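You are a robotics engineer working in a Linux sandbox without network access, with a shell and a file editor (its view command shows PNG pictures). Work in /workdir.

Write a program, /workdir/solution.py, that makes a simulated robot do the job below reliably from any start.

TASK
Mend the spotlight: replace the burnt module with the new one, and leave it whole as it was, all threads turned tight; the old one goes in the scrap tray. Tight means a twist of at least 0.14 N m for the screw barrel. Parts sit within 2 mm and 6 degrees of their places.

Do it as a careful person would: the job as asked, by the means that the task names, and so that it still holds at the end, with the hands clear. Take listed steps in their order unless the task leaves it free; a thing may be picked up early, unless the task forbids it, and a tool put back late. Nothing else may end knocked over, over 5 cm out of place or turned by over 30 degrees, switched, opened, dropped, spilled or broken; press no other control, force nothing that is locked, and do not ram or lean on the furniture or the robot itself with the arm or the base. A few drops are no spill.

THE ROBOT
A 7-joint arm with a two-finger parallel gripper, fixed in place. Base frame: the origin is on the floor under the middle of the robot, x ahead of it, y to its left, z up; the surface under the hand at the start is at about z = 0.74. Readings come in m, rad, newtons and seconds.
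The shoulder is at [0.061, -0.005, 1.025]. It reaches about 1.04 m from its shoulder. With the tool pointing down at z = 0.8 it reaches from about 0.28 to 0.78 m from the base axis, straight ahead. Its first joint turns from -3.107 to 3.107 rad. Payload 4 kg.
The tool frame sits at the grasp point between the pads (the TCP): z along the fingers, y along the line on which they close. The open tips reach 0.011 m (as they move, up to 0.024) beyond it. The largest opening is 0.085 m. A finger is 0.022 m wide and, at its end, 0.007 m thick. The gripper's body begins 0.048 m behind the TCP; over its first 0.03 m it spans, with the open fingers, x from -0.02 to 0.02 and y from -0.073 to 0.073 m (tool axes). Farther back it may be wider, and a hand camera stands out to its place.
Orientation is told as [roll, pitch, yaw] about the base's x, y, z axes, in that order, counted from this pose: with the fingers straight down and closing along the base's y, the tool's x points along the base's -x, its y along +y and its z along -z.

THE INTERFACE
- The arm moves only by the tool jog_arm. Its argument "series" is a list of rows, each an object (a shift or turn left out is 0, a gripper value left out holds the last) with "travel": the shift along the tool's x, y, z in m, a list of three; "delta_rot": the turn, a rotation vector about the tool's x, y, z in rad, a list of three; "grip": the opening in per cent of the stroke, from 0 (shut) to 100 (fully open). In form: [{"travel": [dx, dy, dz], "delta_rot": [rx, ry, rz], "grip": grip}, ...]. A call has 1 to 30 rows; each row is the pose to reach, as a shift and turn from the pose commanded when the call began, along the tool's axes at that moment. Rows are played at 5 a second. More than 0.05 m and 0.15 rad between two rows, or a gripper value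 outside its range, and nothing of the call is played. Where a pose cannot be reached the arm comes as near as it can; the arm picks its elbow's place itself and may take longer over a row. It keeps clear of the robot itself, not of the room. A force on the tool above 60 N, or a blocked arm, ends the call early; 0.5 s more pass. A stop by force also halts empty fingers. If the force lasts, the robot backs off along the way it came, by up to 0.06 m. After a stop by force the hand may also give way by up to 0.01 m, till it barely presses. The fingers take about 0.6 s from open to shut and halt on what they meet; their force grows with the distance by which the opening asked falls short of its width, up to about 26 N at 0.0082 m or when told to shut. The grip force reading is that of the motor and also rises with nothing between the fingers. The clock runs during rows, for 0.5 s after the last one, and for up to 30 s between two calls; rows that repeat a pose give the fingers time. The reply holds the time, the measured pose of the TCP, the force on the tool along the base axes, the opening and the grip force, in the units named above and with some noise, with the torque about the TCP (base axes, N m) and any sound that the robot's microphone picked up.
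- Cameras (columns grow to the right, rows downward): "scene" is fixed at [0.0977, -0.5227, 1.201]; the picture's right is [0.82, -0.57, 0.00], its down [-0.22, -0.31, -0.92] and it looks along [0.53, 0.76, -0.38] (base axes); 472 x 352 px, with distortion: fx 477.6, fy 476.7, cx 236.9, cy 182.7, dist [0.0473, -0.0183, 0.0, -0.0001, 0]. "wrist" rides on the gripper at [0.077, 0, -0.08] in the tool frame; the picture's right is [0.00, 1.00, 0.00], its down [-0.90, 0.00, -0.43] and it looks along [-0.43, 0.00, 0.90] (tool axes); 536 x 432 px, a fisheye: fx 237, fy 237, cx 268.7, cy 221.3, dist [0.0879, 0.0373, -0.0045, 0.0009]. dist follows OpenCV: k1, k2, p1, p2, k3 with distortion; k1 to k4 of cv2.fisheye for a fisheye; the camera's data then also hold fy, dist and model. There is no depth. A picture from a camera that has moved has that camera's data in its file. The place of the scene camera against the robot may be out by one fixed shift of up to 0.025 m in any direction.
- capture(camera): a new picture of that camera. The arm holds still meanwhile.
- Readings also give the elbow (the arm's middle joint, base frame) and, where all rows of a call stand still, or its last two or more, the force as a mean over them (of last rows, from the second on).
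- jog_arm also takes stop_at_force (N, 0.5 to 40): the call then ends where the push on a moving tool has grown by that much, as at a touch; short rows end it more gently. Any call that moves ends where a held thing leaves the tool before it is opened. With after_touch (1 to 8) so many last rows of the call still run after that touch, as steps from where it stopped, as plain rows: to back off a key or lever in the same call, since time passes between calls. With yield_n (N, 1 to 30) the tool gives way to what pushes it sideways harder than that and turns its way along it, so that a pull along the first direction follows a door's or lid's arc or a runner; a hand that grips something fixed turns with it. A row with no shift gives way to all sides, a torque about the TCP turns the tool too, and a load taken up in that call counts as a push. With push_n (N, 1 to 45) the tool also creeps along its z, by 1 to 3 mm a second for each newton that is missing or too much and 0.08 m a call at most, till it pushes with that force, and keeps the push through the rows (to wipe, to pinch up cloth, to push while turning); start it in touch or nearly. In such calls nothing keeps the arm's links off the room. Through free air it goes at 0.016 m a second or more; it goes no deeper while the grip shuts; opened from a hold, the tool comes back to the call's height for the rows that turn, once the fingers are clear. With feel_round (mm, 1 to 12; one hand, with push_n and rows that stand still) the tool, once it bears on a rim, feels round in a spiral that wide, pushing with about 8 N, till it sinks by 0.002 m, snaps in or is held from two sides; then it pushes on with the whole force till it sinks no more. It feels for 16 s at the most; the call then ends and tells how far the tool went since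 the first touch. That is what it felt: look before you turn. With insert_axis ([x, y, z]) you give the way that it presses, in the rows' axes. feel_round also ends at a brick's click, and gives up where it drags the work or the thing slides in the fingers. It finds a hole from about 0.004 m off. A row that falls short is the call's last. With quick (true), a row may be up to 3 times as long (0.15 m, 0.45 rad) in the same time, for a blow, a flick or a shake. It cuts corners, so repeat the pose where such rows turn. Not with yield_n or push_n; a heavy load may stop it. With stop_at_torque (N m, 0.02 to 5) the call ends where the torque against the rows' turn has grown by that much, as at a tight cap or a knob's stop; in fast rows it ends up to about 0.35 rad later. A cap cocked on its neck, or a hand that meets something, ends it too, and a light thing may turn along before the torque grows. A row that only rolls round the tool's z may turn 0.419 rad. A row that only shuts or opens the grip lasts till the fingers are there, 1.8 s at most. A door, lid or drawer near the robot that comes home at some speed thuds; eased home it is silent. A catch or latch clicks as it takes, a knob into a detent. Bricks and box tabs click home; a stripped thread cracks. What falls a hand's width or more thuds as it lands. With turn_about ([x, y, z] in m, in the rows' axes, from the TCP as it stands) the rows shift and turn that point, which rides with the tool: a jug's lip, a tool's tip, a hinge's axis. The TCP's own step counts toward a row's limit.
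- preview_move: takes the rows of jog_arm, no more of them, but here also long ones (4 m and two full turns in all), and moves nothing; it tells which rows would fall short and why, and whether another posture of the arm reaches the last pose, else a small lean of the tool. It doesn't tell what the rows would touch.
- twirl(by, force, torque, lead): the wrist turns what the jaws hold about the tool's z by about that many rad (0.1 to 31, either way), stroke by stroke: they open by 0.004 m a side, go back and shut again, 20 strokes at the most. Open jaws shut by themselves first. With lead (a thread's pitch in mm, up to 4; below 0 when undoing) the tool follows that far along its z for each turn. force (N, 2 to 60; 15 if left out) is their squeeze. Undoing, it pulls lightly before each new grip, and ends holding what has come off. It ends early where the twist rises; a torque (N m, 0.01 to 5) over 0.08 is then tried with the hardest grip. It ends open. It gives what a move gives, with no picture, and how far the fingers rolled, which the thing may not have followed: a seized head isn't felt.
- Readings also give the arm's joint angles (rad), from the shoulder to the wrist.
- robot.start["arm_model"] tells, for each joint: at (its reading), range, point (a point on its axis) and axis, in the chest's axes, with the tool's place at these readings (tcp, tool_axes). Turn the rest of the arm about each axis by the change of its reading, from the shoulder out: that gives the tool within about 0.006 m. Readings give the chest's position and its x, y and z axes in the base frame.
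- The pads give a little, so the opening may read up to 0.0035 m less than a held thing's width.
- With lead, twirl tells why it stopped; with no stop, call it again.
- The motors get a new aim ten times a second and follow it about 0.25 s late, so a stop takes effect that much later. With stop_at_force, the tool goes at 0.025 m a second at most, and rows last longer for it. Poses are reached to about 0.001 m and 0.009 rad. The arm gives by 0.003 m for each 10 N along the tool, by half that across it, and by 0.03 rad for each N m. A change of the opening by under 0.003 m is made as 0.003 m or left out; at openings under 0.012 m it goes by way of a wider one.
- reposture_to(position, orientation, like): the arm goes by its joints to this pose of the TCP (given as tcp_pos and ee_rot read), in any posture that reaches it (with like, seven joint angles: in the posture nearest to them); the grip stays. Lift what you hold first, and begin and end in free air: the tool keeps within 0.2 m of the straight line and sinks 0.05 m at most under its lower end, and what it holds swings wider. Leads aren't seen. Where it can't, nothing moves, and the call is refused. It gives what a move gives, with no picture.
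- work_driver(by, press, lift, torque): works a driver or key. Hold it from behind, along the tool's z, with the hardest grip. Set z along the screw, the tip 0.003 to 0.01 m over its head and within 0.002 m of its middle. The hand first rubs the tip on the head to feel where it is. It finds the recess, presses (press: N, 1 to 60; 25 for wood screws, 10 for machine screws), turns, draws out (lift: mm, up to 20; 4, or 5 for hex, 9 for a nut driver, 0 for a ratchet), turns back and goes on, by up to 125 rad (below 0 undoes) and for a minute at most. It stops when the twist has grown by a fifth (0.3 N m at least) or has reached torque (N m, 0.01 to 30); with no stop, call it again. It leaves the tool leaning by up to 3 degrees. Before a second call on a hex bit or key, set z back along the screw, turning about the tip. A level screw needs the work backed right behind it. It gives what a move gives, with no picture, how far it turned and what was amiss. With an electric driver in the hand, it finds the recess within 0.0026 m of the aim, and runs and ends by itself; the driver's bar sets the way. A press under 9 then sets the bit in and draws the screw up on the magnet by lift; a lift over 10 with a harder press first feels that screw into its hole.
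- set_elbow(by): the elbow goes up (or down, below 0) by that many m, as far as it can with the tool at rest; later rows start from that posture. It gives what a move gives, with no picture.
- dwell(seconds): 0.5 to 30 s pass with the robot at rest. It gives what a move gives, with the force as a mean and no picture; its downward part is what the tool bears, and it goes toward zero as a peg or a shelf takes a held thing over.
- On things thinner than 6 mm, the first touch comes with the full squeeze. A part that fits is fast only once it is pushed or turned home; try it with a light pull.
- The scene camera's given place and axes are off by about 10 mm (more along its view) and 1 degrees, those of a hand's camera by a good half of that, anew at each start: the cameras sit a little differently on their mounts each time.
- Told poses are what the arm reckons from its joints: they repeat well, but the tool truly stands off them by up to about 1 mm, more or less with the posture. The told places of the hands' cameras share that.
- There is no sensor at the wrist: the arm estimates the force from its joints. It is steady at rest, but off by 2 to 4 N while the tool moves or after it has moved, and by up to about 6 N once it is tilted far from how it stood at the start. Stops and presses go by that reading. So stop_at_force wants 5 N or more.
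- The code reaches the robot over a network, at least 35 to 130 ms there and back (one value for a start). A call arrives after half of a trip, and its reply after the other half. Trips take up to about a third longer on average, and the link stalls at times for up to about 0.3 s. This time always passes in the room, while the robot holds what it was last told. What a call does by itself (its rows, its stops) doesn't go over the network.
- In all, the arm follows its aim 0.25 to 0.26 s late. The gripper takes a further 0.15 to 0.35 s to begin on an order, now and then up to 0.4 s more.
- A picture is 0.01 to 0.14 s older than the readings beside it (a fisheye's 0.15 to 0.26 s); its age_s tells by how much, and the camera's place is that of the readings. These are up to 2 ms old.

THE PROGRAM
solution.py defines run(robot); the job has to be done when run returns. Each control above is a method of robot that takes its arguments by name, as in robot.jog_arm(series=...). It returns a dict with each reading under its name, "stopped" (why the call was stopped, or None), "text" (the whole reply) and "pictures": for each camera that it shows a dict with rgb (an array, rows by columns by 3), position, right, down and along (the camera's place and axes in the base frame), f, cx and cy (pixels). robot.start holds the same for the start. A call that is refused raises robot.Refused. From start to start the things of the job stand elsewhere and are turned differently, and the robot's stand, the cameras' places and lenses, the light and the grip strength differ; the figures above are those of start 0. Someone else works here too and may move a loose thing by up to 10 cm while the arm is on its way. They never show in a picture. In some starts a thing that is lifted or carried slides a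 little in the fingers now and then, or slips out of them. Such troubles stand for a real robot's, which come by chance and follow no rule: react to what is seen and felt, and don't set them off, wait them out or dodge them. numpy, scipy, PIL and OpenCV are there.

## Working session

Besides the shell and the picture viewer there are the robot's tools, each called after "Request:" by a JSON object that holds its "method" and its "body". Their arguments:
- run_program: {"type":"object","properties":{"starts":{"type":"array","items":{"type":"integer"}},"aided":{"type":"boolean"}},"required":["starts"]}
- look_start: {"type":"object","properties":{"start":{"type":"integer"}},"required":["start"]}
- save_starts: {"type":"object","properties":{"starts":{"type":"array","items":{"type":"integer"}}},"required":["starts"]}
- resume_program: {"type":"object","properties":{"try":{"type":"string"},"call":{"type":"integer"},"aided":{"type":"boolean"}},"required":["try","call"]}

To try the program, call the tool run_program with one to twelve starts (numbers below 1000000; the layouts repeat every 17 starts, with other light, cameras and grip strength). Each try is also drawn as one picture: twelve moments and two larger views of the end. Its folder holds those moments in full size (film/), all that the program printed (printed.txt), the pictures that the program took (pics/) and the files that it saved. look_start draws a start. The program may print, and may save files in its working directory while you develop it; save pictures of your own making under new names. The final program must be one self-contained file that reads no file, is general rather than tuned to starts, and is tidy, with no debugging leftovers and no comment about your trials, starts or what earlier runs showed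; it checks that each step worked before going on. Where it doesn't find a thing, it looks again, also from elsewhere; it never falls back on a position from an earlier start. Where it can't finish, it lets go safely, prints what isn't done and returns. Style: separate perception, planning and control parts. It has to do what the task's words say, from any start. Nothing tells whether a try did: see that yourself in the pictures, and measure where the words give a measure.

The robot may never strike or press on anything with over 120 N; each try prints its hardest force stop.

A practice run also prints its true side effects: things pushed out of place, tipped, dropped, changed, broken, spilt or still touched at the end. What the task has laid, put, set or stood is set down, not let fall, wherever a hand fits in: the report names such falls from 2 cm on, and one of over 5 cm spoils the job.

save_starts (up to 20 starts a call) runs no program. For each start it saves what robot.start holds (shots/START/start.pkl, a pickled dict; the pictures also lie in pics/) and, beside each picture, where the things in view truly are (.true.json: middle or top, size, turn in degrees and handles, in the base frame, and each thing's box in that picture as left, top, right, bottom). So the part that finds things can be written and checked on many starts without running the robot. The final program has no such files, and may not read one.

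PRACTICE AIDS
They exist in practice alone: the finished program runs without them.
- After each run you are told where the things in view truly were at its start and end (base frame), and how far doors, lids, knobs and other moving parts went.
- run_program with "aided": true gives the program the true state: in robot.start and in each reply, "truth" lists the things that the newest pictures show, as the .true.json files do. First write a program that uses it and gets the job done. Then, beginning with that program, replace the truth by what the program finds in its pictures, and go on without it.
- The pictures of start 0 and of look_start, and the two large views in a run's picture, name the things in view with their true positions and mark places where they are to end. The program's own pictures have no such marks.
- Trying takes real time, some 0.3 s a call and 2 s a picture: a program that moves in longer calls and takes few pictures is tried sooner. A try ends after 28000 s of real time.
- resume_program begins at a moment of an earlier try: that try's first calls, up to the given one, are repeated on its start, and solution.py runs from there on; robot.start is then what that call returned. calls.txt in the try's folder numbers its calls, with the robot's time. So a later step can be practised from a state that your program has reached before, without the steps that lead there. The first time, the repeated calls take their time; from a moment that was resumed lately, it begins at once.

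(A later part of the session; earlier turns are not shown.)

Request:
{"method": "run_program", "body": {"starts": [164,185,150,162,176,157,138,146], "aided": true}}

```text
start 164: the program ran to its end; ended at 831 s after 541 calls; force stops 0; side effects: none; picture: runs/044_start164/film.png
truly, at the start (base frame, m): module middle [0.602, 0.38, 0.759], turned -90.0 degrees; frosted lens middle [0.642, 0.18, 0.852], turned -90.0 degrees; screw barrel middle [0.642, 0.18, 0.829], turned -90.0 degrees; scrap tray top [0.654, -0.079, 0.744], turned -98.0 degrees; spotlight body middle [0.642, 0.18, 0.784], turned -90.0 degrees
truly, at the end (base frame, m): frosted lens middle [0.642, 0.18, 0.851], turned -103.0 degrees; screw barrel middle [0.642, 0.18, 0.829], turned -89.0 degrees; burnt module middle [0.654, -0.079, 0.745], turned 90.0 degrees; scrap tray top [0.655, -0.079, 0.744], turned -98.0 degrees; spotlight body middle [0.642, 0.18, 0.784], turned -91.0 degrees; scrap tray middle [0.655, -0.079, 0.755], turned -98.0 degrees; leaflet middle [0.898, 0.06, 0.873], turned -94.0 degrees
The frosted lens is overturned and has to be righted.
The screw barrel stalls at a twist of 0.38 N m.
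The spotlight is mended and tight, and the burnt module is in the scrap tray.

start 185: the program ran to its end; ended at 957 s after 617 calls; force stops 0; side effects: none; picture: runs/044_start185/film.png
truly, at the start (base frame, m): module middle [0.652, 0.43, 0.759], turned -90.0 degrees; frosted lens middle [0.692, 0.23, 0.852], turned -90.0 degrees; screw barrel middle [0.692, 0.23, 0.829], turned -90.0 degrees; scrap tray top [0.603, 0.049, 0.744], turned -111.0 degrees; bulb body middle [0.652, -0.262, 0.78], turned 0.0 degrees; bulb body middle [0.652, -0.34, 0.78], turned 0.0 degrees; scrap tray middle [0.603, 0.049, 0.755], turned -111.0 degrees
truly, at the end (base frame, m): frosted lens middle [0.691, 0.229, 0.851], turned -25.0 degrees; screw barrel middle [0.692, 0.23, 0.829], turned -81.0 degrees; burnt module middle [0.603, 0.048, 0.745], turned 90.0 degrees; scrap tray top [0.603, 0.049, 0.744], turned -111.0 degrees; spotlight body middle [0.692, 0.23, 0.784], turned -91.0 degrees; scrap tray middle [0.603, 0.049, 0.755], turned -111.0 degrees
The frosted lens is overturned and has to be righted.
Trying again: the hand met something on its way down.
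The frosted lens is overturned and has to be righted.
Trying again: the module clamp doesn't sit where it was put.
Trying again: a move ended early (stopped in row 7: the held thing left the tool).
The screw barrel stalls at a twist of 0.33 N m.
The spotlight is mended and tight, and the burnt module is in the scrap tray.

start 150: the program ran to its end; ended at 801 s after 516 calls; force stops 0; side effects: none; picture: runs/044_start150/film.png
truly, at the start (base frame, m): module middle [0.702, 0.28, 0.759], turned -90.0 degrees; frosted lens middle [0.742, 0.08, 0.852], turned -90.0 degrees; screw barrel middle [0.742, 0.08, 0.829], turned -90.0 degrees; scrap tray top [0.734, -0.188, 0.744], turned -82.0 degrees; spotlight body middle [0.742, 0.08, 0.784], turned -90.0 degrees
truly, at the end (base frame, m): frosted lens middle [0.743, 0.081, 0.851], turned -164.0 degrees; screw barrel middle [0.742, 0.08, 0.829], turned -90.0 degrees; burnt module middle [0.734, -0.188, 0.745], turned 90.0 degrees; scrap tray top [0.734, -0.188, 0.744], turned -82.0 degrees; spotlight body middle [0.742, 0.08, 0.784], turned -91.0 degrees
The frosted lens is overturned and has to be righted.
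The screw barrel stalls at a twist of 0.54 N m.
The spotlight is mended and tight, and the burnt module is in the scrap tray.

start 162: the program ran to its end; ended at 825 s after 521 calls; force stops 0; side effects: none; picture: runs/044_start162/film.png
truly, at the start (base frame, m): module middle [0.652, 0.28, 0.759], turned -90.0 degrees; frosted lens middle [0.692, 0.08, 0.852], turned -90.0 degrees; screw barrel middle [0.692, 0.08, 0.829], turned -90.0 degrees; scrap tray top [0.7, -0.128, 0.744], turned -128.0 degrees
truly, at the end (base frame, m): frosted lens middle [0.691, 0.081, 0.851], turned -172.0 degrees; screw barrel middle [0.692, 0.08, 0.829], turned -87.0 degrees; burnt module middle [0.7, -0.128, 0.745], turned 90.0 degrees; scrap tray top [0.7, -0.128, 0.744], turned -128.0 degrees; spotlight body middle [0.692, 0.08, 0.784], turned -91.0 degrees; scrap tray middle [0.7, -0.128, 0.755], turned -128.0 degrees
The frosted lens is overturned and has to be righted.
The screw barrel stalls at a twist of 0.32 N m.
The spotlight is mended and tight, and the burnt module is in the scrap tray.

start 176: the program ran to its end; ended at 325 s after 193 calls; force stops 0; side effects: none; picture: runs/044_start176/film.png
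truly, at the start (base frame, m): module middle [0.602, 0.38, 0.759], turned -90.0 degrees; frosted lens middle [0.642, 0.18, 0.852], turned -90.0 degrees; screw barrel middle [0.642, 0.18, 0.829], turned -90.0 degrees; scrap tray top [0.65, 0.024, 0.744], turned -91.0 degrees; spotlight body middle [0.642, 0.18, 0.784], turned -90.0 degrees; scrap tray middle [0.65, 0.024, 0.755], turned -91.0 degrees
truly, at the end (base frame, m): 
The frosted lens is overturned and has to be righted.
Trying again: nothing bears the frosted lens.
Trying again: nothing bears the frosted lens.
Trying again: nothing bears the frosted lens.
Trying again: nothing bears the frosted lens.
Trying again: nothing bears the frosted lens.
Stopping: the frosted lens couldn't be moved in 5 attempts.
While letting go: nothing bears the frosted lens.
Not done: take off the frosted lens; take off the reflector cup; take off the module clamp; put the burnt module in the scrap tray; fit the new module; fit the module clamp; fit the reflector cup; fit the frosted lens; fit the screw barrel; make the last check.

start 157: the program ran to its end; ended at 829 s after 535 calls; force stops 0; side effects: none; picture: runs/044_start157/film.png
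truly, at the start (base frame, m): module middle [0.602, 0.33, 0.759], turned -90.0 degrees; frosted lens middle [0.642, 0.13, 0.852], turned -90.0 degrees; screw barrel middle [0.642, 0.13, 0.829], turned -90.0 degrees; scrap tray top [0.612, -0.052, 0.744], turned -99.0 degrees; spotlight body middle [0.642, 0.13, 0.784], turned -90.0 degrees
truly, at the end (base frame, m): frosted lens middle [0.642, 0.13, 0.851], turned -135.0 degrees; screw barrel middle [0.642, 0.13, 0.829], turned -91.0 degrees; burnt module middle [0.612, -0.052, 0.745], turned -90.0 degrees; scrap tray top [0.612, -0.052, 0.744], turned -99.0 degrees; spotlight body middle [0.642, 0.13, 0.784], turned -91.0 degrees; scrap tray middle [0.612, -0.052, 0.755], turned -99.0 degrees; leaflet middle [0.875, 0.213, 0.873], turned -75.0 degrees
The frosted lens is overturned and has to be righted.
Trying again: a move ended early (stopped in row 7: the held thing left the tool).
The screw barrel stalls at a twist of 0.47 N m.
The spotlight is mended and tight, and the burnt module is in the scrap tray.

start 138: the program ran to its end; ended at 333 s after 193 calls; force stops 0; side effects: none; picture: runs/044_start138/film.png
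truly, at the start (base frame, m): module middle [0.552, 0.28, 0.759], turned -90.0 degrees; frosted lens middle [0.592, 0.08, 0.852], turned -90.0 degrees; screw barrel middle [0.592, 0.08, 0.829], turned -90.0 degrees; scrap tray top [0.573, -0.159, 0.744], turned -129.0 degrees
truly, at the end (base frame, m): module middle [0.552, 0.28, 0.759], turned -90.0 degrees; reflector cup middle [0.592, 0.08, 0.834], turned -89.0 degrees; frosted lens middle [0.403, -0.049, 0.746], turned 140.0 degrees; module clamp middle [0.592, 0.08, 0.821], turned -89.0 degrees; screw barrel middle [0.447, 0.055, 0.773], turned -87.0 degrees; scrap tray top [0.573, -0.159, 0.744], turned -129.0 degrees; spotlight body middle [0.592, 0.08, 0.784], turned -89.0 degrees; leaflet middle [0.785, 0.174, 0.873], turned -77.0 degrees; scrap tray middle [0.573, -0.159, 0.755], turned -129.0 degrees
The frosted lens is overturned and has to be righted.
Trying again: nothing bears the frosted lens.
Trying again: nothing bears the frosted lens.
Trying again: nothing bears the frosted lens.
Trying again: nothing bears the frosted lens.
Trying again: nothing bears the frosted lens.
Stopping: the frosted lens couldn't be moved in 5 attempts.
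While letting go: nothing bears the frosted lens.
Not done: take off the frosted lens; take off the reflector cup; take off the module clamp; put the burnt module in the scrap tray; fit the new module; fit the module clamp; fit the reflector cup; fit the frosted lens; fit the screw barrel; make the last check.

start 146: the program ran to its end; ended at 849 s after 535 calls; force stops 0; side effects: none; picture: runs/044_start146/film.png
truly, at the start (base frame, m): module middle [0.552, 0.38, 0.759], turned -90.0 degrees; frosted lens middle [0.592, 0.18, 0.852], turned -90.0 degrees; screw barrel middle [0.592, 0.18, 0.829], turned -90.0 degrees; scrap tray top [0.552, -0.05, 0.744], turned -63.0 degrees; bulb body middle [0.552, -0.312, 0.78], turned 0.0 degrees; scrap tray middle [0.552, -0.05, 0.755], turned -63.0 degrees; bulb body middle [0.552, -0.39, 0.78], turned 0.0 degrees; bulb driver middle [0.637, -0.312, 0.761], turned -90.0 degrees
truly, at the end (base frame, m): frosted lens middle [0.591, 0.179, 0.851], turned -136.0 degrees; screw barrel middle [0.592, 0.18, 0.829], turned -90.0 degrees; burnt module middle [0.552, -0.051, 0.745], turned 90.0 degrees; scrap tray top [0.552, -0.05, 0.744], turned -63.0 degrees; spotlight body middle [0.592, 0.18, 0.784], turned -91.0 degrees; leaflet middle [0.805, 0.17, 0.873], turned -87.0 degrees; scrap tray middle [0.552, -0.05, 0.755], turned -63.0 degrees
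The frosted lens is overturned and has to be righted.
The screw barrel stalls at a twist of 0.48 N m.
The spotlight is mended and tight, and the burnt module is in the scrap tray.
```

```bash
cd /workdir; for s in 176 138; do echo == $s; grep -E '!!|PRINT|= locate |plan_tumble|lens_rim|search_leaning|= let_go|> confirm|find_in_hand|  fit |= lower' runs/044_start$s/log.txt | sed 's/  */ /g' | cut -c1-170 | sed -n '/TUMBLED/,$p' | head -18; done; grep -H -E 'TUMBLED|lens_rim|RAISE' runs/044*/log.txt | sed 's/runs.044_start//; s/.log.txt//; s/  */ /g' | cut -c1-150 | grep -v "nothing bears"
```

```text
== 176
 188.9 c109 !! TUMBLED frosted lens ([0.466, -0.104, 0.746], 180)
 195.9 c114 = search_leaning frosted lens (v26 v27) 0.93<465.2 -102.4 751.4 y-90.0 t0.0> -> 0.93<465.2 -102.4 751.4 y-90.0 t0.0>
 197.9 c116 = search_leaning frosted lens (v28) 1.00<465.5 -103.6 751.3 y-90.0 t0.0> -> 1.00<465.5 -103.6 751.3 y-90.0 t0.0>
 197.9 c116 = lens_rim_shade v28 <465.5 -103.6 751.3 y-90.0 t0.0> -> 0.9008855
 204.5 c119 fit frosted lens (v28 v29) <465.5 -103.6 751.3 y-90.0 t0.0> -> 0.97<465.5 -103.8 752.8 y-90.0 t0.0>
 204.5 c119 = search_leaning frosted lens (v28 v29) 0.97<465.5 -103.8 752.8 y-90.0 t0.0> -> 0.97<465.5 -103.8 752.8 y-90.0 t0.0>
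 204.5 c119 = locate -> (frosted lens <465.5 -103.8 752.8 y-90.0 t0.0>)
 208.9 c123 = find_in_hand p30 frosted lens <0.3 -0.0 10.3 y-0.0 t179.9> -> (0.89<0.3 0.1 10.2 y0.0 t179.8> False)
 212.5 c126 = find_in_hand p31 frosted lens <0.3 0.1 10.2 y0.0 t179.8> -> (0.70<0.3 0.0 10.1 y0.0 t179.8> False)
 212.5 c126 PRINT The frosted lens is overturned and has to be righted.
 214.5 c128 = find_in_hand p32 frosted lens <0.3 0.1 10.2 y0.0 t179.8> -> (0.78<-15.7 0.4 27.7 y0.0 t178.6> True)
 222.7 c132 = find_in_hand p33 frosted lens <-15.7 0.4 27.7 y0.0 t178.6> -> (0.79<-15.7 0.5 27.8 y0.0 t178.6> False)
 226.3 c134 = find_in_hand p34 frosted lens <-15.7 0.4 27.7 y0.0 t178.6> -> (0.80<-15.7 0.5 27.8 y0.0 t178.6> False)
 226.3 c134 !! RAISE lower nothing bears the frosted lens
 226.3 c134 PRINT Trying again: nothing bears the frosted lens.
 232.1 c138 = find_in_hand p35 frosted lens <-15.7 0.4 27.7 y0.0 t178.6> -> (0.82<-15.7 0.5 27.7 y0.0 t178.6> False)
 233.9 c140 = find_in_hand p36 frosted lens <-15.7 0.4 27.7 y0.0 t178.6> -> (0.80<-15.7 0.5 27.7 y0.0 t178.6> False)
 240.9 c143 = find_in_hand p37 frosted lens <-15.7 0.4 27.7 y0.0 t178.6> -> (0.81<-15.7 0.5 27.8 y0.0 t178.6> False)
== 138
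 191.8 c109 !! TUMBLED frosted lens ([0.398, -0.205, 0.746], 180)
 199.0 c114 = search_leaning frosted lens (v26 v27) 0.88<398.1 -203.2 751.7 y-90.0 t0.0> -> 0.88<398.1 -203.2 751.7 y-90.0 t0.0>
 201.1 c116 = search_leaning frosted lens (v28) 1.00<397.8 -204.3 751.7 y-90.0 t0.0> -> 1.00<397.8 -204.3 751.7 y-90.0 t0.0>
 201.1 c116 = lens_rim_shade v28 <397.8 -204.3 751.7 y-90.0 t0.0> -> 0.88104177
 207.8 c119 fit frosted lens (v28 v29) <397.8 -204.3 751.7 y-90.0 t0.0> -> 0.85<397.8 -204.5 753.4 y-90.0 t0.0>
 207.8 c119 = search_leaning frosted lens (v28 v29) 0.85<397.8 -204.5 753.4 y-90.0 t0.0> -> 0.85<397.8 -204.5 753.4 y-90.0 t0.0>
 207.8 c119 = locate -> (frosted lens <397.8 -204.5 753.4 y-90.0 t0.0>)
 212.8 c123 = find_in_hand p30 frosted lens <0.2 -0.0 9.8 y-0.0 t180.0> -> (0.72<0.3 -0.1 9.8 y0.0 t179.9> False)
 216.7 c126 = find_in_hand p31 frosted lens <0.3 -0.1 9.8 y0.0 t179.9> -> (0.57<0.5 -0.1 9.7 y0.0 t179.8> False)
 216.7 c126 PRINT The frosted lens is overturned and has to be righted.
 218.6 c128 = find_in_hand p32 frosted lens <0.3 -0.1 9.8 y0.0 t179.9> -> (0.77<-15.5 0.0 22.5 y0.0 t179.9> True)
 227.0 c132 = find_in_hand p33 frosted lens <-15.5 0.0 22.5 y0.0 t179.9> -> (0.71<-15.5 -0.0 22.5 y0.0 t179.9> False)
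 230.7 c134 = find_in_hand p34 frosted lens <-15.5 0.0 22.5 y0.0 t179.9> -> (0.72<-15.5 -0.0 22.5 y0.0 t179.8> False)
 230.7 c134 !! RAISE lower nothing bears the frosted lens
 230.7 c134 PRINT Trying again: nothing bears the frosted lens.
 236.7 c138 = find_in_hand p35 frosted lens <-15.5 0.0 22.5 y0.0 t179.9> -> (0.73<-15.5 0.0 22.5 y0.0 t179.9> False)
 238.8 c140 = find_in_hand p36 frosted lens <-15.5 0.0 22.5 y0.0 t179.9> -> (0.75<-15.5 0.0 22.5 y0.0 t179.9> False)
 246.0 c143 = find_in_hand p37 frosted lens <-15.5 0.0 22.5 y0.0 t179.9> -> (0.72<-15.5 0.0 22.5 y0.0 t179.9> False)
138: 191.8 c109 !! TUMBLED frosted lens ([0.398, -0.205, 0.746], 180)
138: 201.1 c116 = lens_rim_shade v28 <397.8 -204.3 751.7 y-90.0 t0.0> -> 0.88104177
138: 306.5 c178 !! RAISE move the frosted lens couldn't be moved in 5 attempts
146: 200.8 c109 !! TUMBLED frosted lens ([0.384, -0.088, 0.746], 180)
146: 210.1 c116 = lens_rim_shade v28 <383.5 -86.5 752.2 y-90.0 t0.0> -> 0.8795272
146: 238.0 c135 = lens_rim_shade v36 <441.2 -151.2 757.4 y-90.0 t0.0> -> 0.8644942
146: 303.6 c168 !! TUMBLED frosted lens ([0.389, -0.094, 0.746], 0)
146: 312.9 c175 = lens_rim_shade v48 <387.9 -92.4 755.7 y-90.0 t0.0> -> 0.98506165
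146: 438.4 c258 !! TUMBLED module clamp ([0.387, -0.102, 0.744], 180)
146: 537.1 c321 !! TUMBLED burnt module ([0.387, -0.236, 0.741], 180)
150: 192.2 c109 !! TUMBLED frosted lens ([0.551, -0.188, 0.746], 180)
150: 201.2 c116 = lens_rim_shade v28 <551.3 -187.5 751.7 y-90.0 t0.0> -> 0.9209719
150: 264.3 c149 !! TUMBLED frosted lens ([0.56, -0.185, 0.746], 0)
150: 273.3 c156 = lens_rim_shade v40 <560.1 -184.4 754.6 y-90.0 t0.0> -> 1.0006635
150: 396.1 c239 !! TUMBLED module clamp ([0.493, -0.142, 0.744], 180)
150: 493.5 c302 !! TUMBLED burnt module ([0.508, -0.185, 0.741], 180)
157: 190.0 c109 !! TUMBLED frosted lens ([0.433, -0.141, 0.746], 180)
157: 199.1 c116 = lens_rim_shade v28 <433.1 -140.4 751.6 y-90.0 t0.0> -> 0.9123323
157: 262.7 c149 !! TUMBLED frosted lens ([0.442, -0.138, 0.746], 0)
157: 271.8 c156 = lens_rim_shade v40 <441.8 -137.8 754.5 y-90.0 t0.0> -> 0.99912906
157: 299.0 c173 = lens_rim_shade v47 <508.9 -68.5 756.1 y-90.0 t0.0> -> 1.0000652
157: 434.3 c259 !! TUMBLED module clamp ([0.437, -0.152, 0.744], 180)
157: 515.0 c316 !! RAISE tumble a move ended early (stopped in row 7: the held thing left the tool)
162: 201.4 c113 !! TUMBLED frosted lens ([0.531, -0.201, 0.746], 180)
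162: 210.7 c120 = lens_rim_shade v30 <530.9 -199.5 752.1 y-90.0 t0.0> -> 0.9126073
162: 276.5 c153 !! TUMBLED frosted lens ([0.54, -0.205, 0.746], 0)
162: 285.8 c160 = lens_rim_shade v42 <539.5 -204.2 754.4 y-90.0 t0.0> -> 1.0002404
162: 412.2 c243 !! TUMBLED module clamp ([0.427, -0.053, 0.744], 180)
162: 512.3 c307 !! TUMBLED burnt module ([0.429, -0.112, 0.741], 180)
164: 190.7 c109 !! TUMBLED frosted lens ([0.48, -0.104, 0.746], 180)
164: 199.8 c116 = lens_rim_shade v28 <480.7 -102.9 752.3 y-90.0 t0.0> -> 0.9380397
164: 263.9 c149 !! TUMBLED frosted lens ([0.475, -0.105, 0.746], 0)
164: 273.2 c156 = lens_rim_shade v40 <476.0 -104.4 755.1 y-90.0 t0.0> -> 0.9987992
164: 395.2 c239 !! TUMBLED module clamp ([0.392, -0.042, 0.744], 180)
164: 512.0 c313 !! TUMBLED burnt module ([0.408, -0.084, 0.741], 180)
176: 188.9 c109 !! TUMBLED frosted lens ([0.466, -0.104, 0.746], 180)
176: 197.9 c116 = lens_rim_shade v28 <465.5 -103.6 751.3 y-90.0 t0.0> -> 0.9008855
176: 299.1 c178 !! RAISE move the frosted lens couldn't be moved in 5 attempts
185: 207.2 c117 !! TUMBLED frosted lens ([0.442, 0.122, 0.746], 180)
185: 216.1 c124 = lens_rim_shade v32 <441.2 124.6 752.8 y-90.0 t0.0> -> 0.87415725
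185: 270.8 c153 !! RAISE tumble the hand met something on its way down
185: 284.2 c164 = lens_rim_shade v44 <449.5 180.5 753.6 y-90.0 t0.0> -> 0.8917457
185: 347.9 c197 !! TUMBLED frosted lens ([0.437, 0.095, 0.746], 0)
185: 356.9 c204 = lens_rim_shade v56 <436.6 96.9 755.7 y-90.0 t0.0> -> 0.99416983
185: 478.5 c287 !! TUMBLED module clamp ([0.427, -0.006, 0.744], 180)
185: 520.4 c316 !! RAISE confirm the module clamp doesn't sit where it was put
185: 615.3 c380 !! TUMBLED burnt module ([0.442, -0.154, 0.741], 180)
185: 640.4 c398 !! RAISE sight a move ended early (stopped in row 7: the held thing left the tool)
```

```bash
cd /workdir && ls && wc -l src/*.py && cat build.sh && cat src/a_head.py
```

```text
__pycache__
build.sh
clean.py
dev
pics
runs
shots
solution.py
src
src_022
src_023
src_027
src_032
src_035
src_038
src_043
start0
v
  309 src/a_head.py
  305 src/b_perception.py
  269 src/c_planning.py
  637 src/d_control.py
   73 src/z_debug.py
 1593 total
#!/bin/sh
cd /workdir; cat src/a_head.py src/b_perception.py src/c_planning.py src/d_control.py > clean.py
cp clean.py solution.py
[ "$1" = final ] || cat src/z_debug.py >> solution.py
[ -n "$2" ] && cat $2 >> solution.py
python3 -m py_compile solution.py && wc -l solution.py
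"""Mend the spotlight: take it apart, swap the burnt module for the new one, and rebuild it.

The file has five parts: geometry, descriptions of the things and the hand, perception (edge
models fitted to wrist pictures), planning (where to look, grip and park), and control (arm
motions, checked skills and the job itself). Units are metres, radians, newtons and seconds.
"""
from dataclasses import dataclass

import cv2
import numpy as np
from scipy.spatial.transform import Rotation


# =================================================================================================
# Geometry
# =================================================================================================

def turn(x=0.0, y=0.0, z=0.0):
    """The rotation matrix of a rotation vector."""
    return cv2.Rodrigues(np.array([x, y, z], float))[0]


def unit(vectors):
    return vectors / (np.linalg.norm(vectors, axis=-1, keepdims=True) + 1e-12)


def apart(a, b):
    """The horizontal distance between points."""
    return np.linalg.norm(np.asarray(a)[..., :2] - np.asarray(b)[..., :2], axis=-1)


class Pose:
    """A rigid placement: position p and rotation matrix R."""

    def __init__(self, p=(0.0, 0.0, 0.0), R=np.eye(3)):
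        self.p = np.array(p, float)
        self.R = np.array(R, float)

    def __matmul__(self, other):
        return Pose(self.apply(other.p), self.R @ other.R)

    def inverse(self):
        return Pose(-self.R.T @ self.p, self.R.T)

    def apply(self, points):
        return points @ self.R.T + self.p

    def nudged(self, shift=(0.0, 0.0, 0.0), rotation=(0.0, 0.0, 0.0)):
        """Shifted and turned along its own axes."""
        return self @ Pose(shift, turn(*rotation))

    def shifted(self, x=0.0, y=0.0, z=0.0):
        """Shifted along the axes of the frame that it is given in."""
        return Pose(self.p + (x, y, z), self.R)

    def at_height(self, z):
        return self.shifted(z=z - self.z)

    def step_to(self, other):
        """The shift and rotation vector, in its own axes, that lead to another pose."""
        step = self.inverse() @ other
        return step.p, Rotation.from_matrix(step.R).as_rotvec()

    @property
    def z(self):
        return self.p[2]

    @property
    def yaw(self):
        return np.arctan2(-self.R[0, 1], self.R[1, 1])

    @property
    def tilt(self):
        return np.arccos(np.clip(self.R[2, 2], -1.0, 1.0))


def upright(place, z, yaw):
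    return Pose((place[0], place[1], z), turn(z=yaw))


# =================================================================================================
# The things and the hand
# =================================================================================================

class Outline:
    """Points on the edges of a solid.

    Each has a tangent, the normals of the two faces that meet there, and a shade: 1 where the
    inner side is known to be the lighter one, -1 for the outer side, 0 if it can be either.
    Smooth points lie on a curved wall, and make an edge only where the line of sight grazes it.
    """

    def __init__(self, *pieces, pose=Pose()):
        points, tangents, faces, self.shades, self.smooth = map(np.concatenate, zip(*pieces))
        self.points, self.tangents, self.faces = pose.apply(points), tangents @ pose.R.T, faces @ pose.R.T


def piece(points, tangents, faces, shade=0, smooth=False):
    tangents, *faces = (np.broadcast_to(vectors, points.shape) for vectors in (tangents, *faces))
    return points, tangents, np.stack(faces, axis=1), np.full(len(points), shade), np.full(len(points), smooth)


def level_edge(points, outward, hole=False, thin=False, under=False, shade=0):
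    """A piece of outline where a top face (or an underside) meets a wall.

    The edge of a thin plate counts only where its wall is out of sight, for the two edges of
    that wall can't be told apart.
    """
    cap = np.array([0.0, 0.0, -1.0 if under else 1.0])
    faces = [0.45 * cap - outward] * 2 if thin else [cap, cap if hole else outward]
    return piece(points, np.cross(cap, outward), faces, shade)


def spokes(count):
    angles = np.arange(count) * 2 * np.pi / count
    return np.column_stack([np.cos(angles), np.sin(angles), np.zeros(count)])


def corners(x, y, z=0.0):
    return np.array([[x, y, z], [-x, y, z], [-x, -y, z], [x, -y, z]])


def ring(radius, z=0.0, x=0.0, **kind):
    outward = spokes(int(np.clip(radius * 3500, 12, 64)))
    return level_edge(outward * radius + (x, 0.0, z), outward, **kind)


def frame(length, width, z=0.0, trim=0.06, **kind):
    """A rectangle, without the given share of each side at its corners."""
    ends = corners(length / 2, width / 2, z)
    shares = np.linspace(trim, 1 - trim, 14)[:, None]
    points = np.vstack([a + (b - a) * shares for a, b in zip(ends, np.roll(ends, -1, axis=0))])
    return level_edge(points, np.repeat(np.roll(spokes(4), -1, axis=0), len(shares), axis=0), **kind)


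def pin_holes(z=0.0, under=False):
    return [ring(0.002, z, x, hole=True, under=under) for x in (0.014, -0.014)]


def stroke(start, end, count):
    """A straight piece of outline that is seen from every side."""
    return piece(np.linspace(start, end, count), unit(np.subtract(end, start)), [(1, 0, 0), (-1, 0, 0)])


def wall(upper, lower, count):
    """A round wall between two rings, each given as its radius and its z."""
    outward = np.tile(spokes(36), (count, 1))
    radius, z = np.repeat(np.linspace(upper, lower, count), 36, axis=0).T[..., None]
    rising = unit(outward * (upper[0] - lower[0]) + (0.0, 0.0, upper[1] - lower[1]))
    normals = np.cross(np.cross((0.0, 0.0, 1.0), outward), rising)
    return piece(outward * radius + z * (0.0, 0.0, 1.0), rising, [normals] * 2, smooth=True)


@dataclass(frozen=True)
class Colour:
    """Ranges of hue (degrees, -90 to 270), saturation and value."""
    hue: tuple = (-90, 270)
    saturation: tuple = (0.0, 1.0)
    value: tuple = (0.0, 1.0)


@dataclass(frozen=True, eq=False)
class Thing:
    """Something to be seen. Its frame sits in the middle of its top, x along its length."""
    name: str
    outline: Outline
    colour: Colour
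    probes: np.ndarray          # points that show this colour
    length: float = 0.0
    width: float = 0.0
    height: float = 0.0
    level: float = 0.0          # of its top over the bench, when it is in its place
    grip: float = 0.0           # how far below its top the finger tips take it
    entry: float = 0.0          # how far over its seat it first meets the lamp
    symmetry: float = 180.0     # the degrees of turn after which it looks the same, unless it is round
    tumble: float = 0.0         # if it is overturned: by how much its x end is raised toward righting it

    @property
    def is_round(self):
        return self.length == self.width

    @property
    def box(self):
        return np.vstack([corners(self.length / 2, self.width / 2, z) for z in (0.0, -self.height)])

    def span(self, hold):
        """Its size across the jaws, given its pose in the tool frame."""
        return self.length if abs(hold.R[1, 0]) > 0.7 else self.width


PALE = Colour(saturation=(0.0, 0.3), value=(0.22, 1.0))

BARREL = Thing(
    "screw barrel",
    Outline(ring(0.0283, -0.0006, thin=True), ring(0.0194, hole=True), ring(0.029, -0.066, under=True)),
    PALE, spokes(8) * 0.024, 0.058, 0.058, 0.066, level=0.122, grip=0.04, entry=0.058)
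LENS = Thing(
    "frosted lens",
    Outline(ring(0.0233), ring(0.0234, -0.009, under=True)),
    PALE, np.vstack([spokes(8) * 0.019, spokes(4) * 0.008]), 0.047, 0.047, 0.013,
    level=0.118, grip=0.0075, entry=0.004)
CUP = Thing(
    "reflector cup",
    Outline(ring(0.0231, shade=1), ring(0.0209, hole=True, shade=-1)),
    Colour(), spokes(4) * 0.022, 0.046, 0.046, 0.031, level=0.109, grip=0.012, entry=0.007)
CLAMP = Thing(
    "module clamp",
    Outline(frame(0.038, 0.03), ring(0.0091, hole=True), *pin_holes(),
            frame(0.038, 0.03, -0.009, under=True)),
    Colour((12, 30), (0.42, 1.0), (0.25, 1.0)), corners(0.013, 0.01), 0.038, 0.03, 0.009,
    level=0.085, grip=0.0075, entry=0.006)
OLD_MODULE = Thing(
    "burnt module",
    Outline(frame(0.0378, 0.0278, thin=True)),
    Colour((18, 50), (0.22, 0.65), (0.12, 0.85)), corners(0.0155, 0.0105), 0.038, 0.028, 0.003,
    level=0.076, grip=0.006)
NEW_MODULE = Thing(
    "new module",
    Outline(frame(0.0378, 0.0278, thin=True), ring(0.0068, 0.0004, hole=True), *pin_holes()),
    Colour((30, 65), (0.4, 1.0), (0.3, 1.0)), spokes(4) * 0.002, 0.038, 0.028, 0.003,
    level=0.076, grip=0.006, entry=0.009)
BODY = Thing(
    "spotlight body",
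    Outline(ring(0.0242, shade=1), frame(0.061, 0.061, -0.0072, trim=0.1)),
    Colour(), corners(0.025, 0.025, -0.007), 0.062, 0.062, 0.058, level=0.0635)
TRAY = Thing(
    "scrap tray",
    Outline(frame(0.1266, 0.096, -0.0015, trim=0.12, shade=-1)),
    Colour((-15, 14), (0.35, 1.0), (0.15, 1.0)), corners(0.035, 0.025, -0.013), 0.13, 0.1, 0.03,
    level=0.03)

# How parts come to lie after a fall. The clamp is the same either way up.
FLIPPED_LENS = Thing(
    LENS.name, Outline(ring(0.0233, -0.004), ring(0.0234, -0.013, under=True)),
    PALE, LENS.probes, 0.047, 0.047, 0.013, grip=0.0115, tumble=1.97)
OVERTURNED = (
    Thing(BARREL.name,
          Outline(ring(0.0284, -0.0003), ring(0.0284, -0.0657, under=True),
                  wall((0.0287, -0.003), (0.0287, -0.063), 24),
                  pose=Pose((0.033, 0.0, -0.029), turn(y=np.pi / 2))),
          PALE, corners(0.02, 0.01, -0.002), 0.066, 0.058, 0.058, grip=0.04, tumble=np.pi / 2),
    Thing(BARREL.name,
          Outline(ring(0.0285, thin=True), ring(0.025, hole=True, shade=-1), ring(0.0285, -0.066, under=True)),
          Colour(), spokes(4) * 0.027, 0.058, 0.058, 0.066, grip=0.04, tumble=np.pi / 2),
    Thing(CUP.name,
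          Outline(ring(0.0231, thin=True), ring(0.0088, -0.031, under=True),
                  wall((0.0231, -0.001), (0.0231, -0.007), 5), wall((0.0222, -0.0095), (0.013, -0.024), 13),
                  pose=Pose((0.0034, 0.0, -0.0195), turn(y=1.01))),
          PALE, corners(0.001, 0.004, -0.01) - (0.016, 0.0, 0.0), 0.055, 0.046, 0.043,
          grip=0.029, symmetry=360.0, tumble=1.01),
    Thing(CUP.name,
          Outline(ring(0.0061, hole=True, shade=-1), ring(0.0231, -0.023, thin=True)),
          PALE, spokes(8) * 0.017 - (0.0, 0.0, 0.014), 0.046, 0.046, 0.031, grip=0.0295, tumble=1.97),
    FLIPPED_LENS,
    Thing(NEW_MODULE.name,
          Outline(frame(0.0378, 0.0278, thin=True), *pin_holes()),
          PALE, NEW_MODULE.probes, 0.038, 0.028, 0.003, grip=0.006, tumble=1.97))

STAND_LEVEL = 0.021     # the top of the new module over the bench, on its stand
PIN_LEVEL = 0.082
TRAY_FLOOR = 0.005
THREAD_LENGTH = 0.0045
THREAD_ANGLE = 6 * np.pi

# The silhouette of the fully opened pads, in the tool frame.
FINGERS = Thing(
    "fingers",
    Outline(*[stroke(np.multiply(start, (1, side, 1)), np.multiply(end, (1, side, 1)), count)
              for side in (1, -1) for start, end, count in (
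                  ((0.00983, 0.04406, 0.00927), (0.01034, 0.04782, 0.00880), 8),
                  ((0.01095, 0.04921, 0.00697), (0.01062, 0.04957, 0.00108), 6),
                  ((0.00571, 0.04292, 0.01171), (-0.00643, 0.04280, 0.01146), 10),
                  ((-0.01104, 0.04276, 0.00325), (-0.01060, 0.04252, -0.02004), 16))]),
    Colour(value=(0.0, 0.3)), np.vstack([corners(0.004, 0.043, z) for z in (0.004, -0.012)]))

FULLY_OPEN = 0.085
WORK_YAW = -np.pi / 2                           # leaves the wrist room to roll either way
FINGERS_DOWN = np.diag([-1.0, 1.0, -1.0])       # the tool's axes at roll, pitch and yaw 0
GIVEN_CAMERA = Pose((0.077, 0.0, -0.0798), turn(y=-np.arcsin(0.43)) @ turn(z=np.pi / 2))


def guises(part):
    """All the ways in which a part may lie, the upright one first."""
    return [part] + [thing for thing in OVERTURNED if thing.name == part.name]


def tip_reach(opening):
    """How far the finger tips stand beyond the TCP; they swing on links as the jaws shut."""
    return np.sqrt(0.0575 ** 2 - (opening / 2 - 0.0055) ** 2) - 0.033


def squared_by_pads(part, hold):
    """Where a part goes, in the tool frame, as the pads shut on it: centred, and square to them."""
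    axis = hold.R[:, 2]
    rotation = turn(y=np.arctan2(-axis[0], -axis[2])) @ FINGERS_DOWN
    quarters = 0 if part.is_round else round(Pose(R=rotation.T @ hold.R).yaw / (np.pi / 2))
    return Pose(hold.p * (1, 0, 1), rotation @ turn(z=quarters * np.pi / 2))


def hand_boxes(opening):
    """The corners of boxes round the pads, the links and the palm, in the tool frame."""
    tip, inner = tip_reach(opening), opening / 2
    spans = [((-0.04, 0.0), (-0.045, 0.045), (-0.07, -0.046))]
    for side in (1, -1):
        spans.append(((-0.012, 0.012), (side * inner, side * (inner + 0.013)), (tip - 0.04, tip)))
        spans.append(((-0.02, 0.018), (side * inner, side * 0.075), (-0.07, tip - 0.036)))
    return [np.array([(x, y, z) for x in xs for y in ys for z in zs]) for xs, ys, zs in spans]
```

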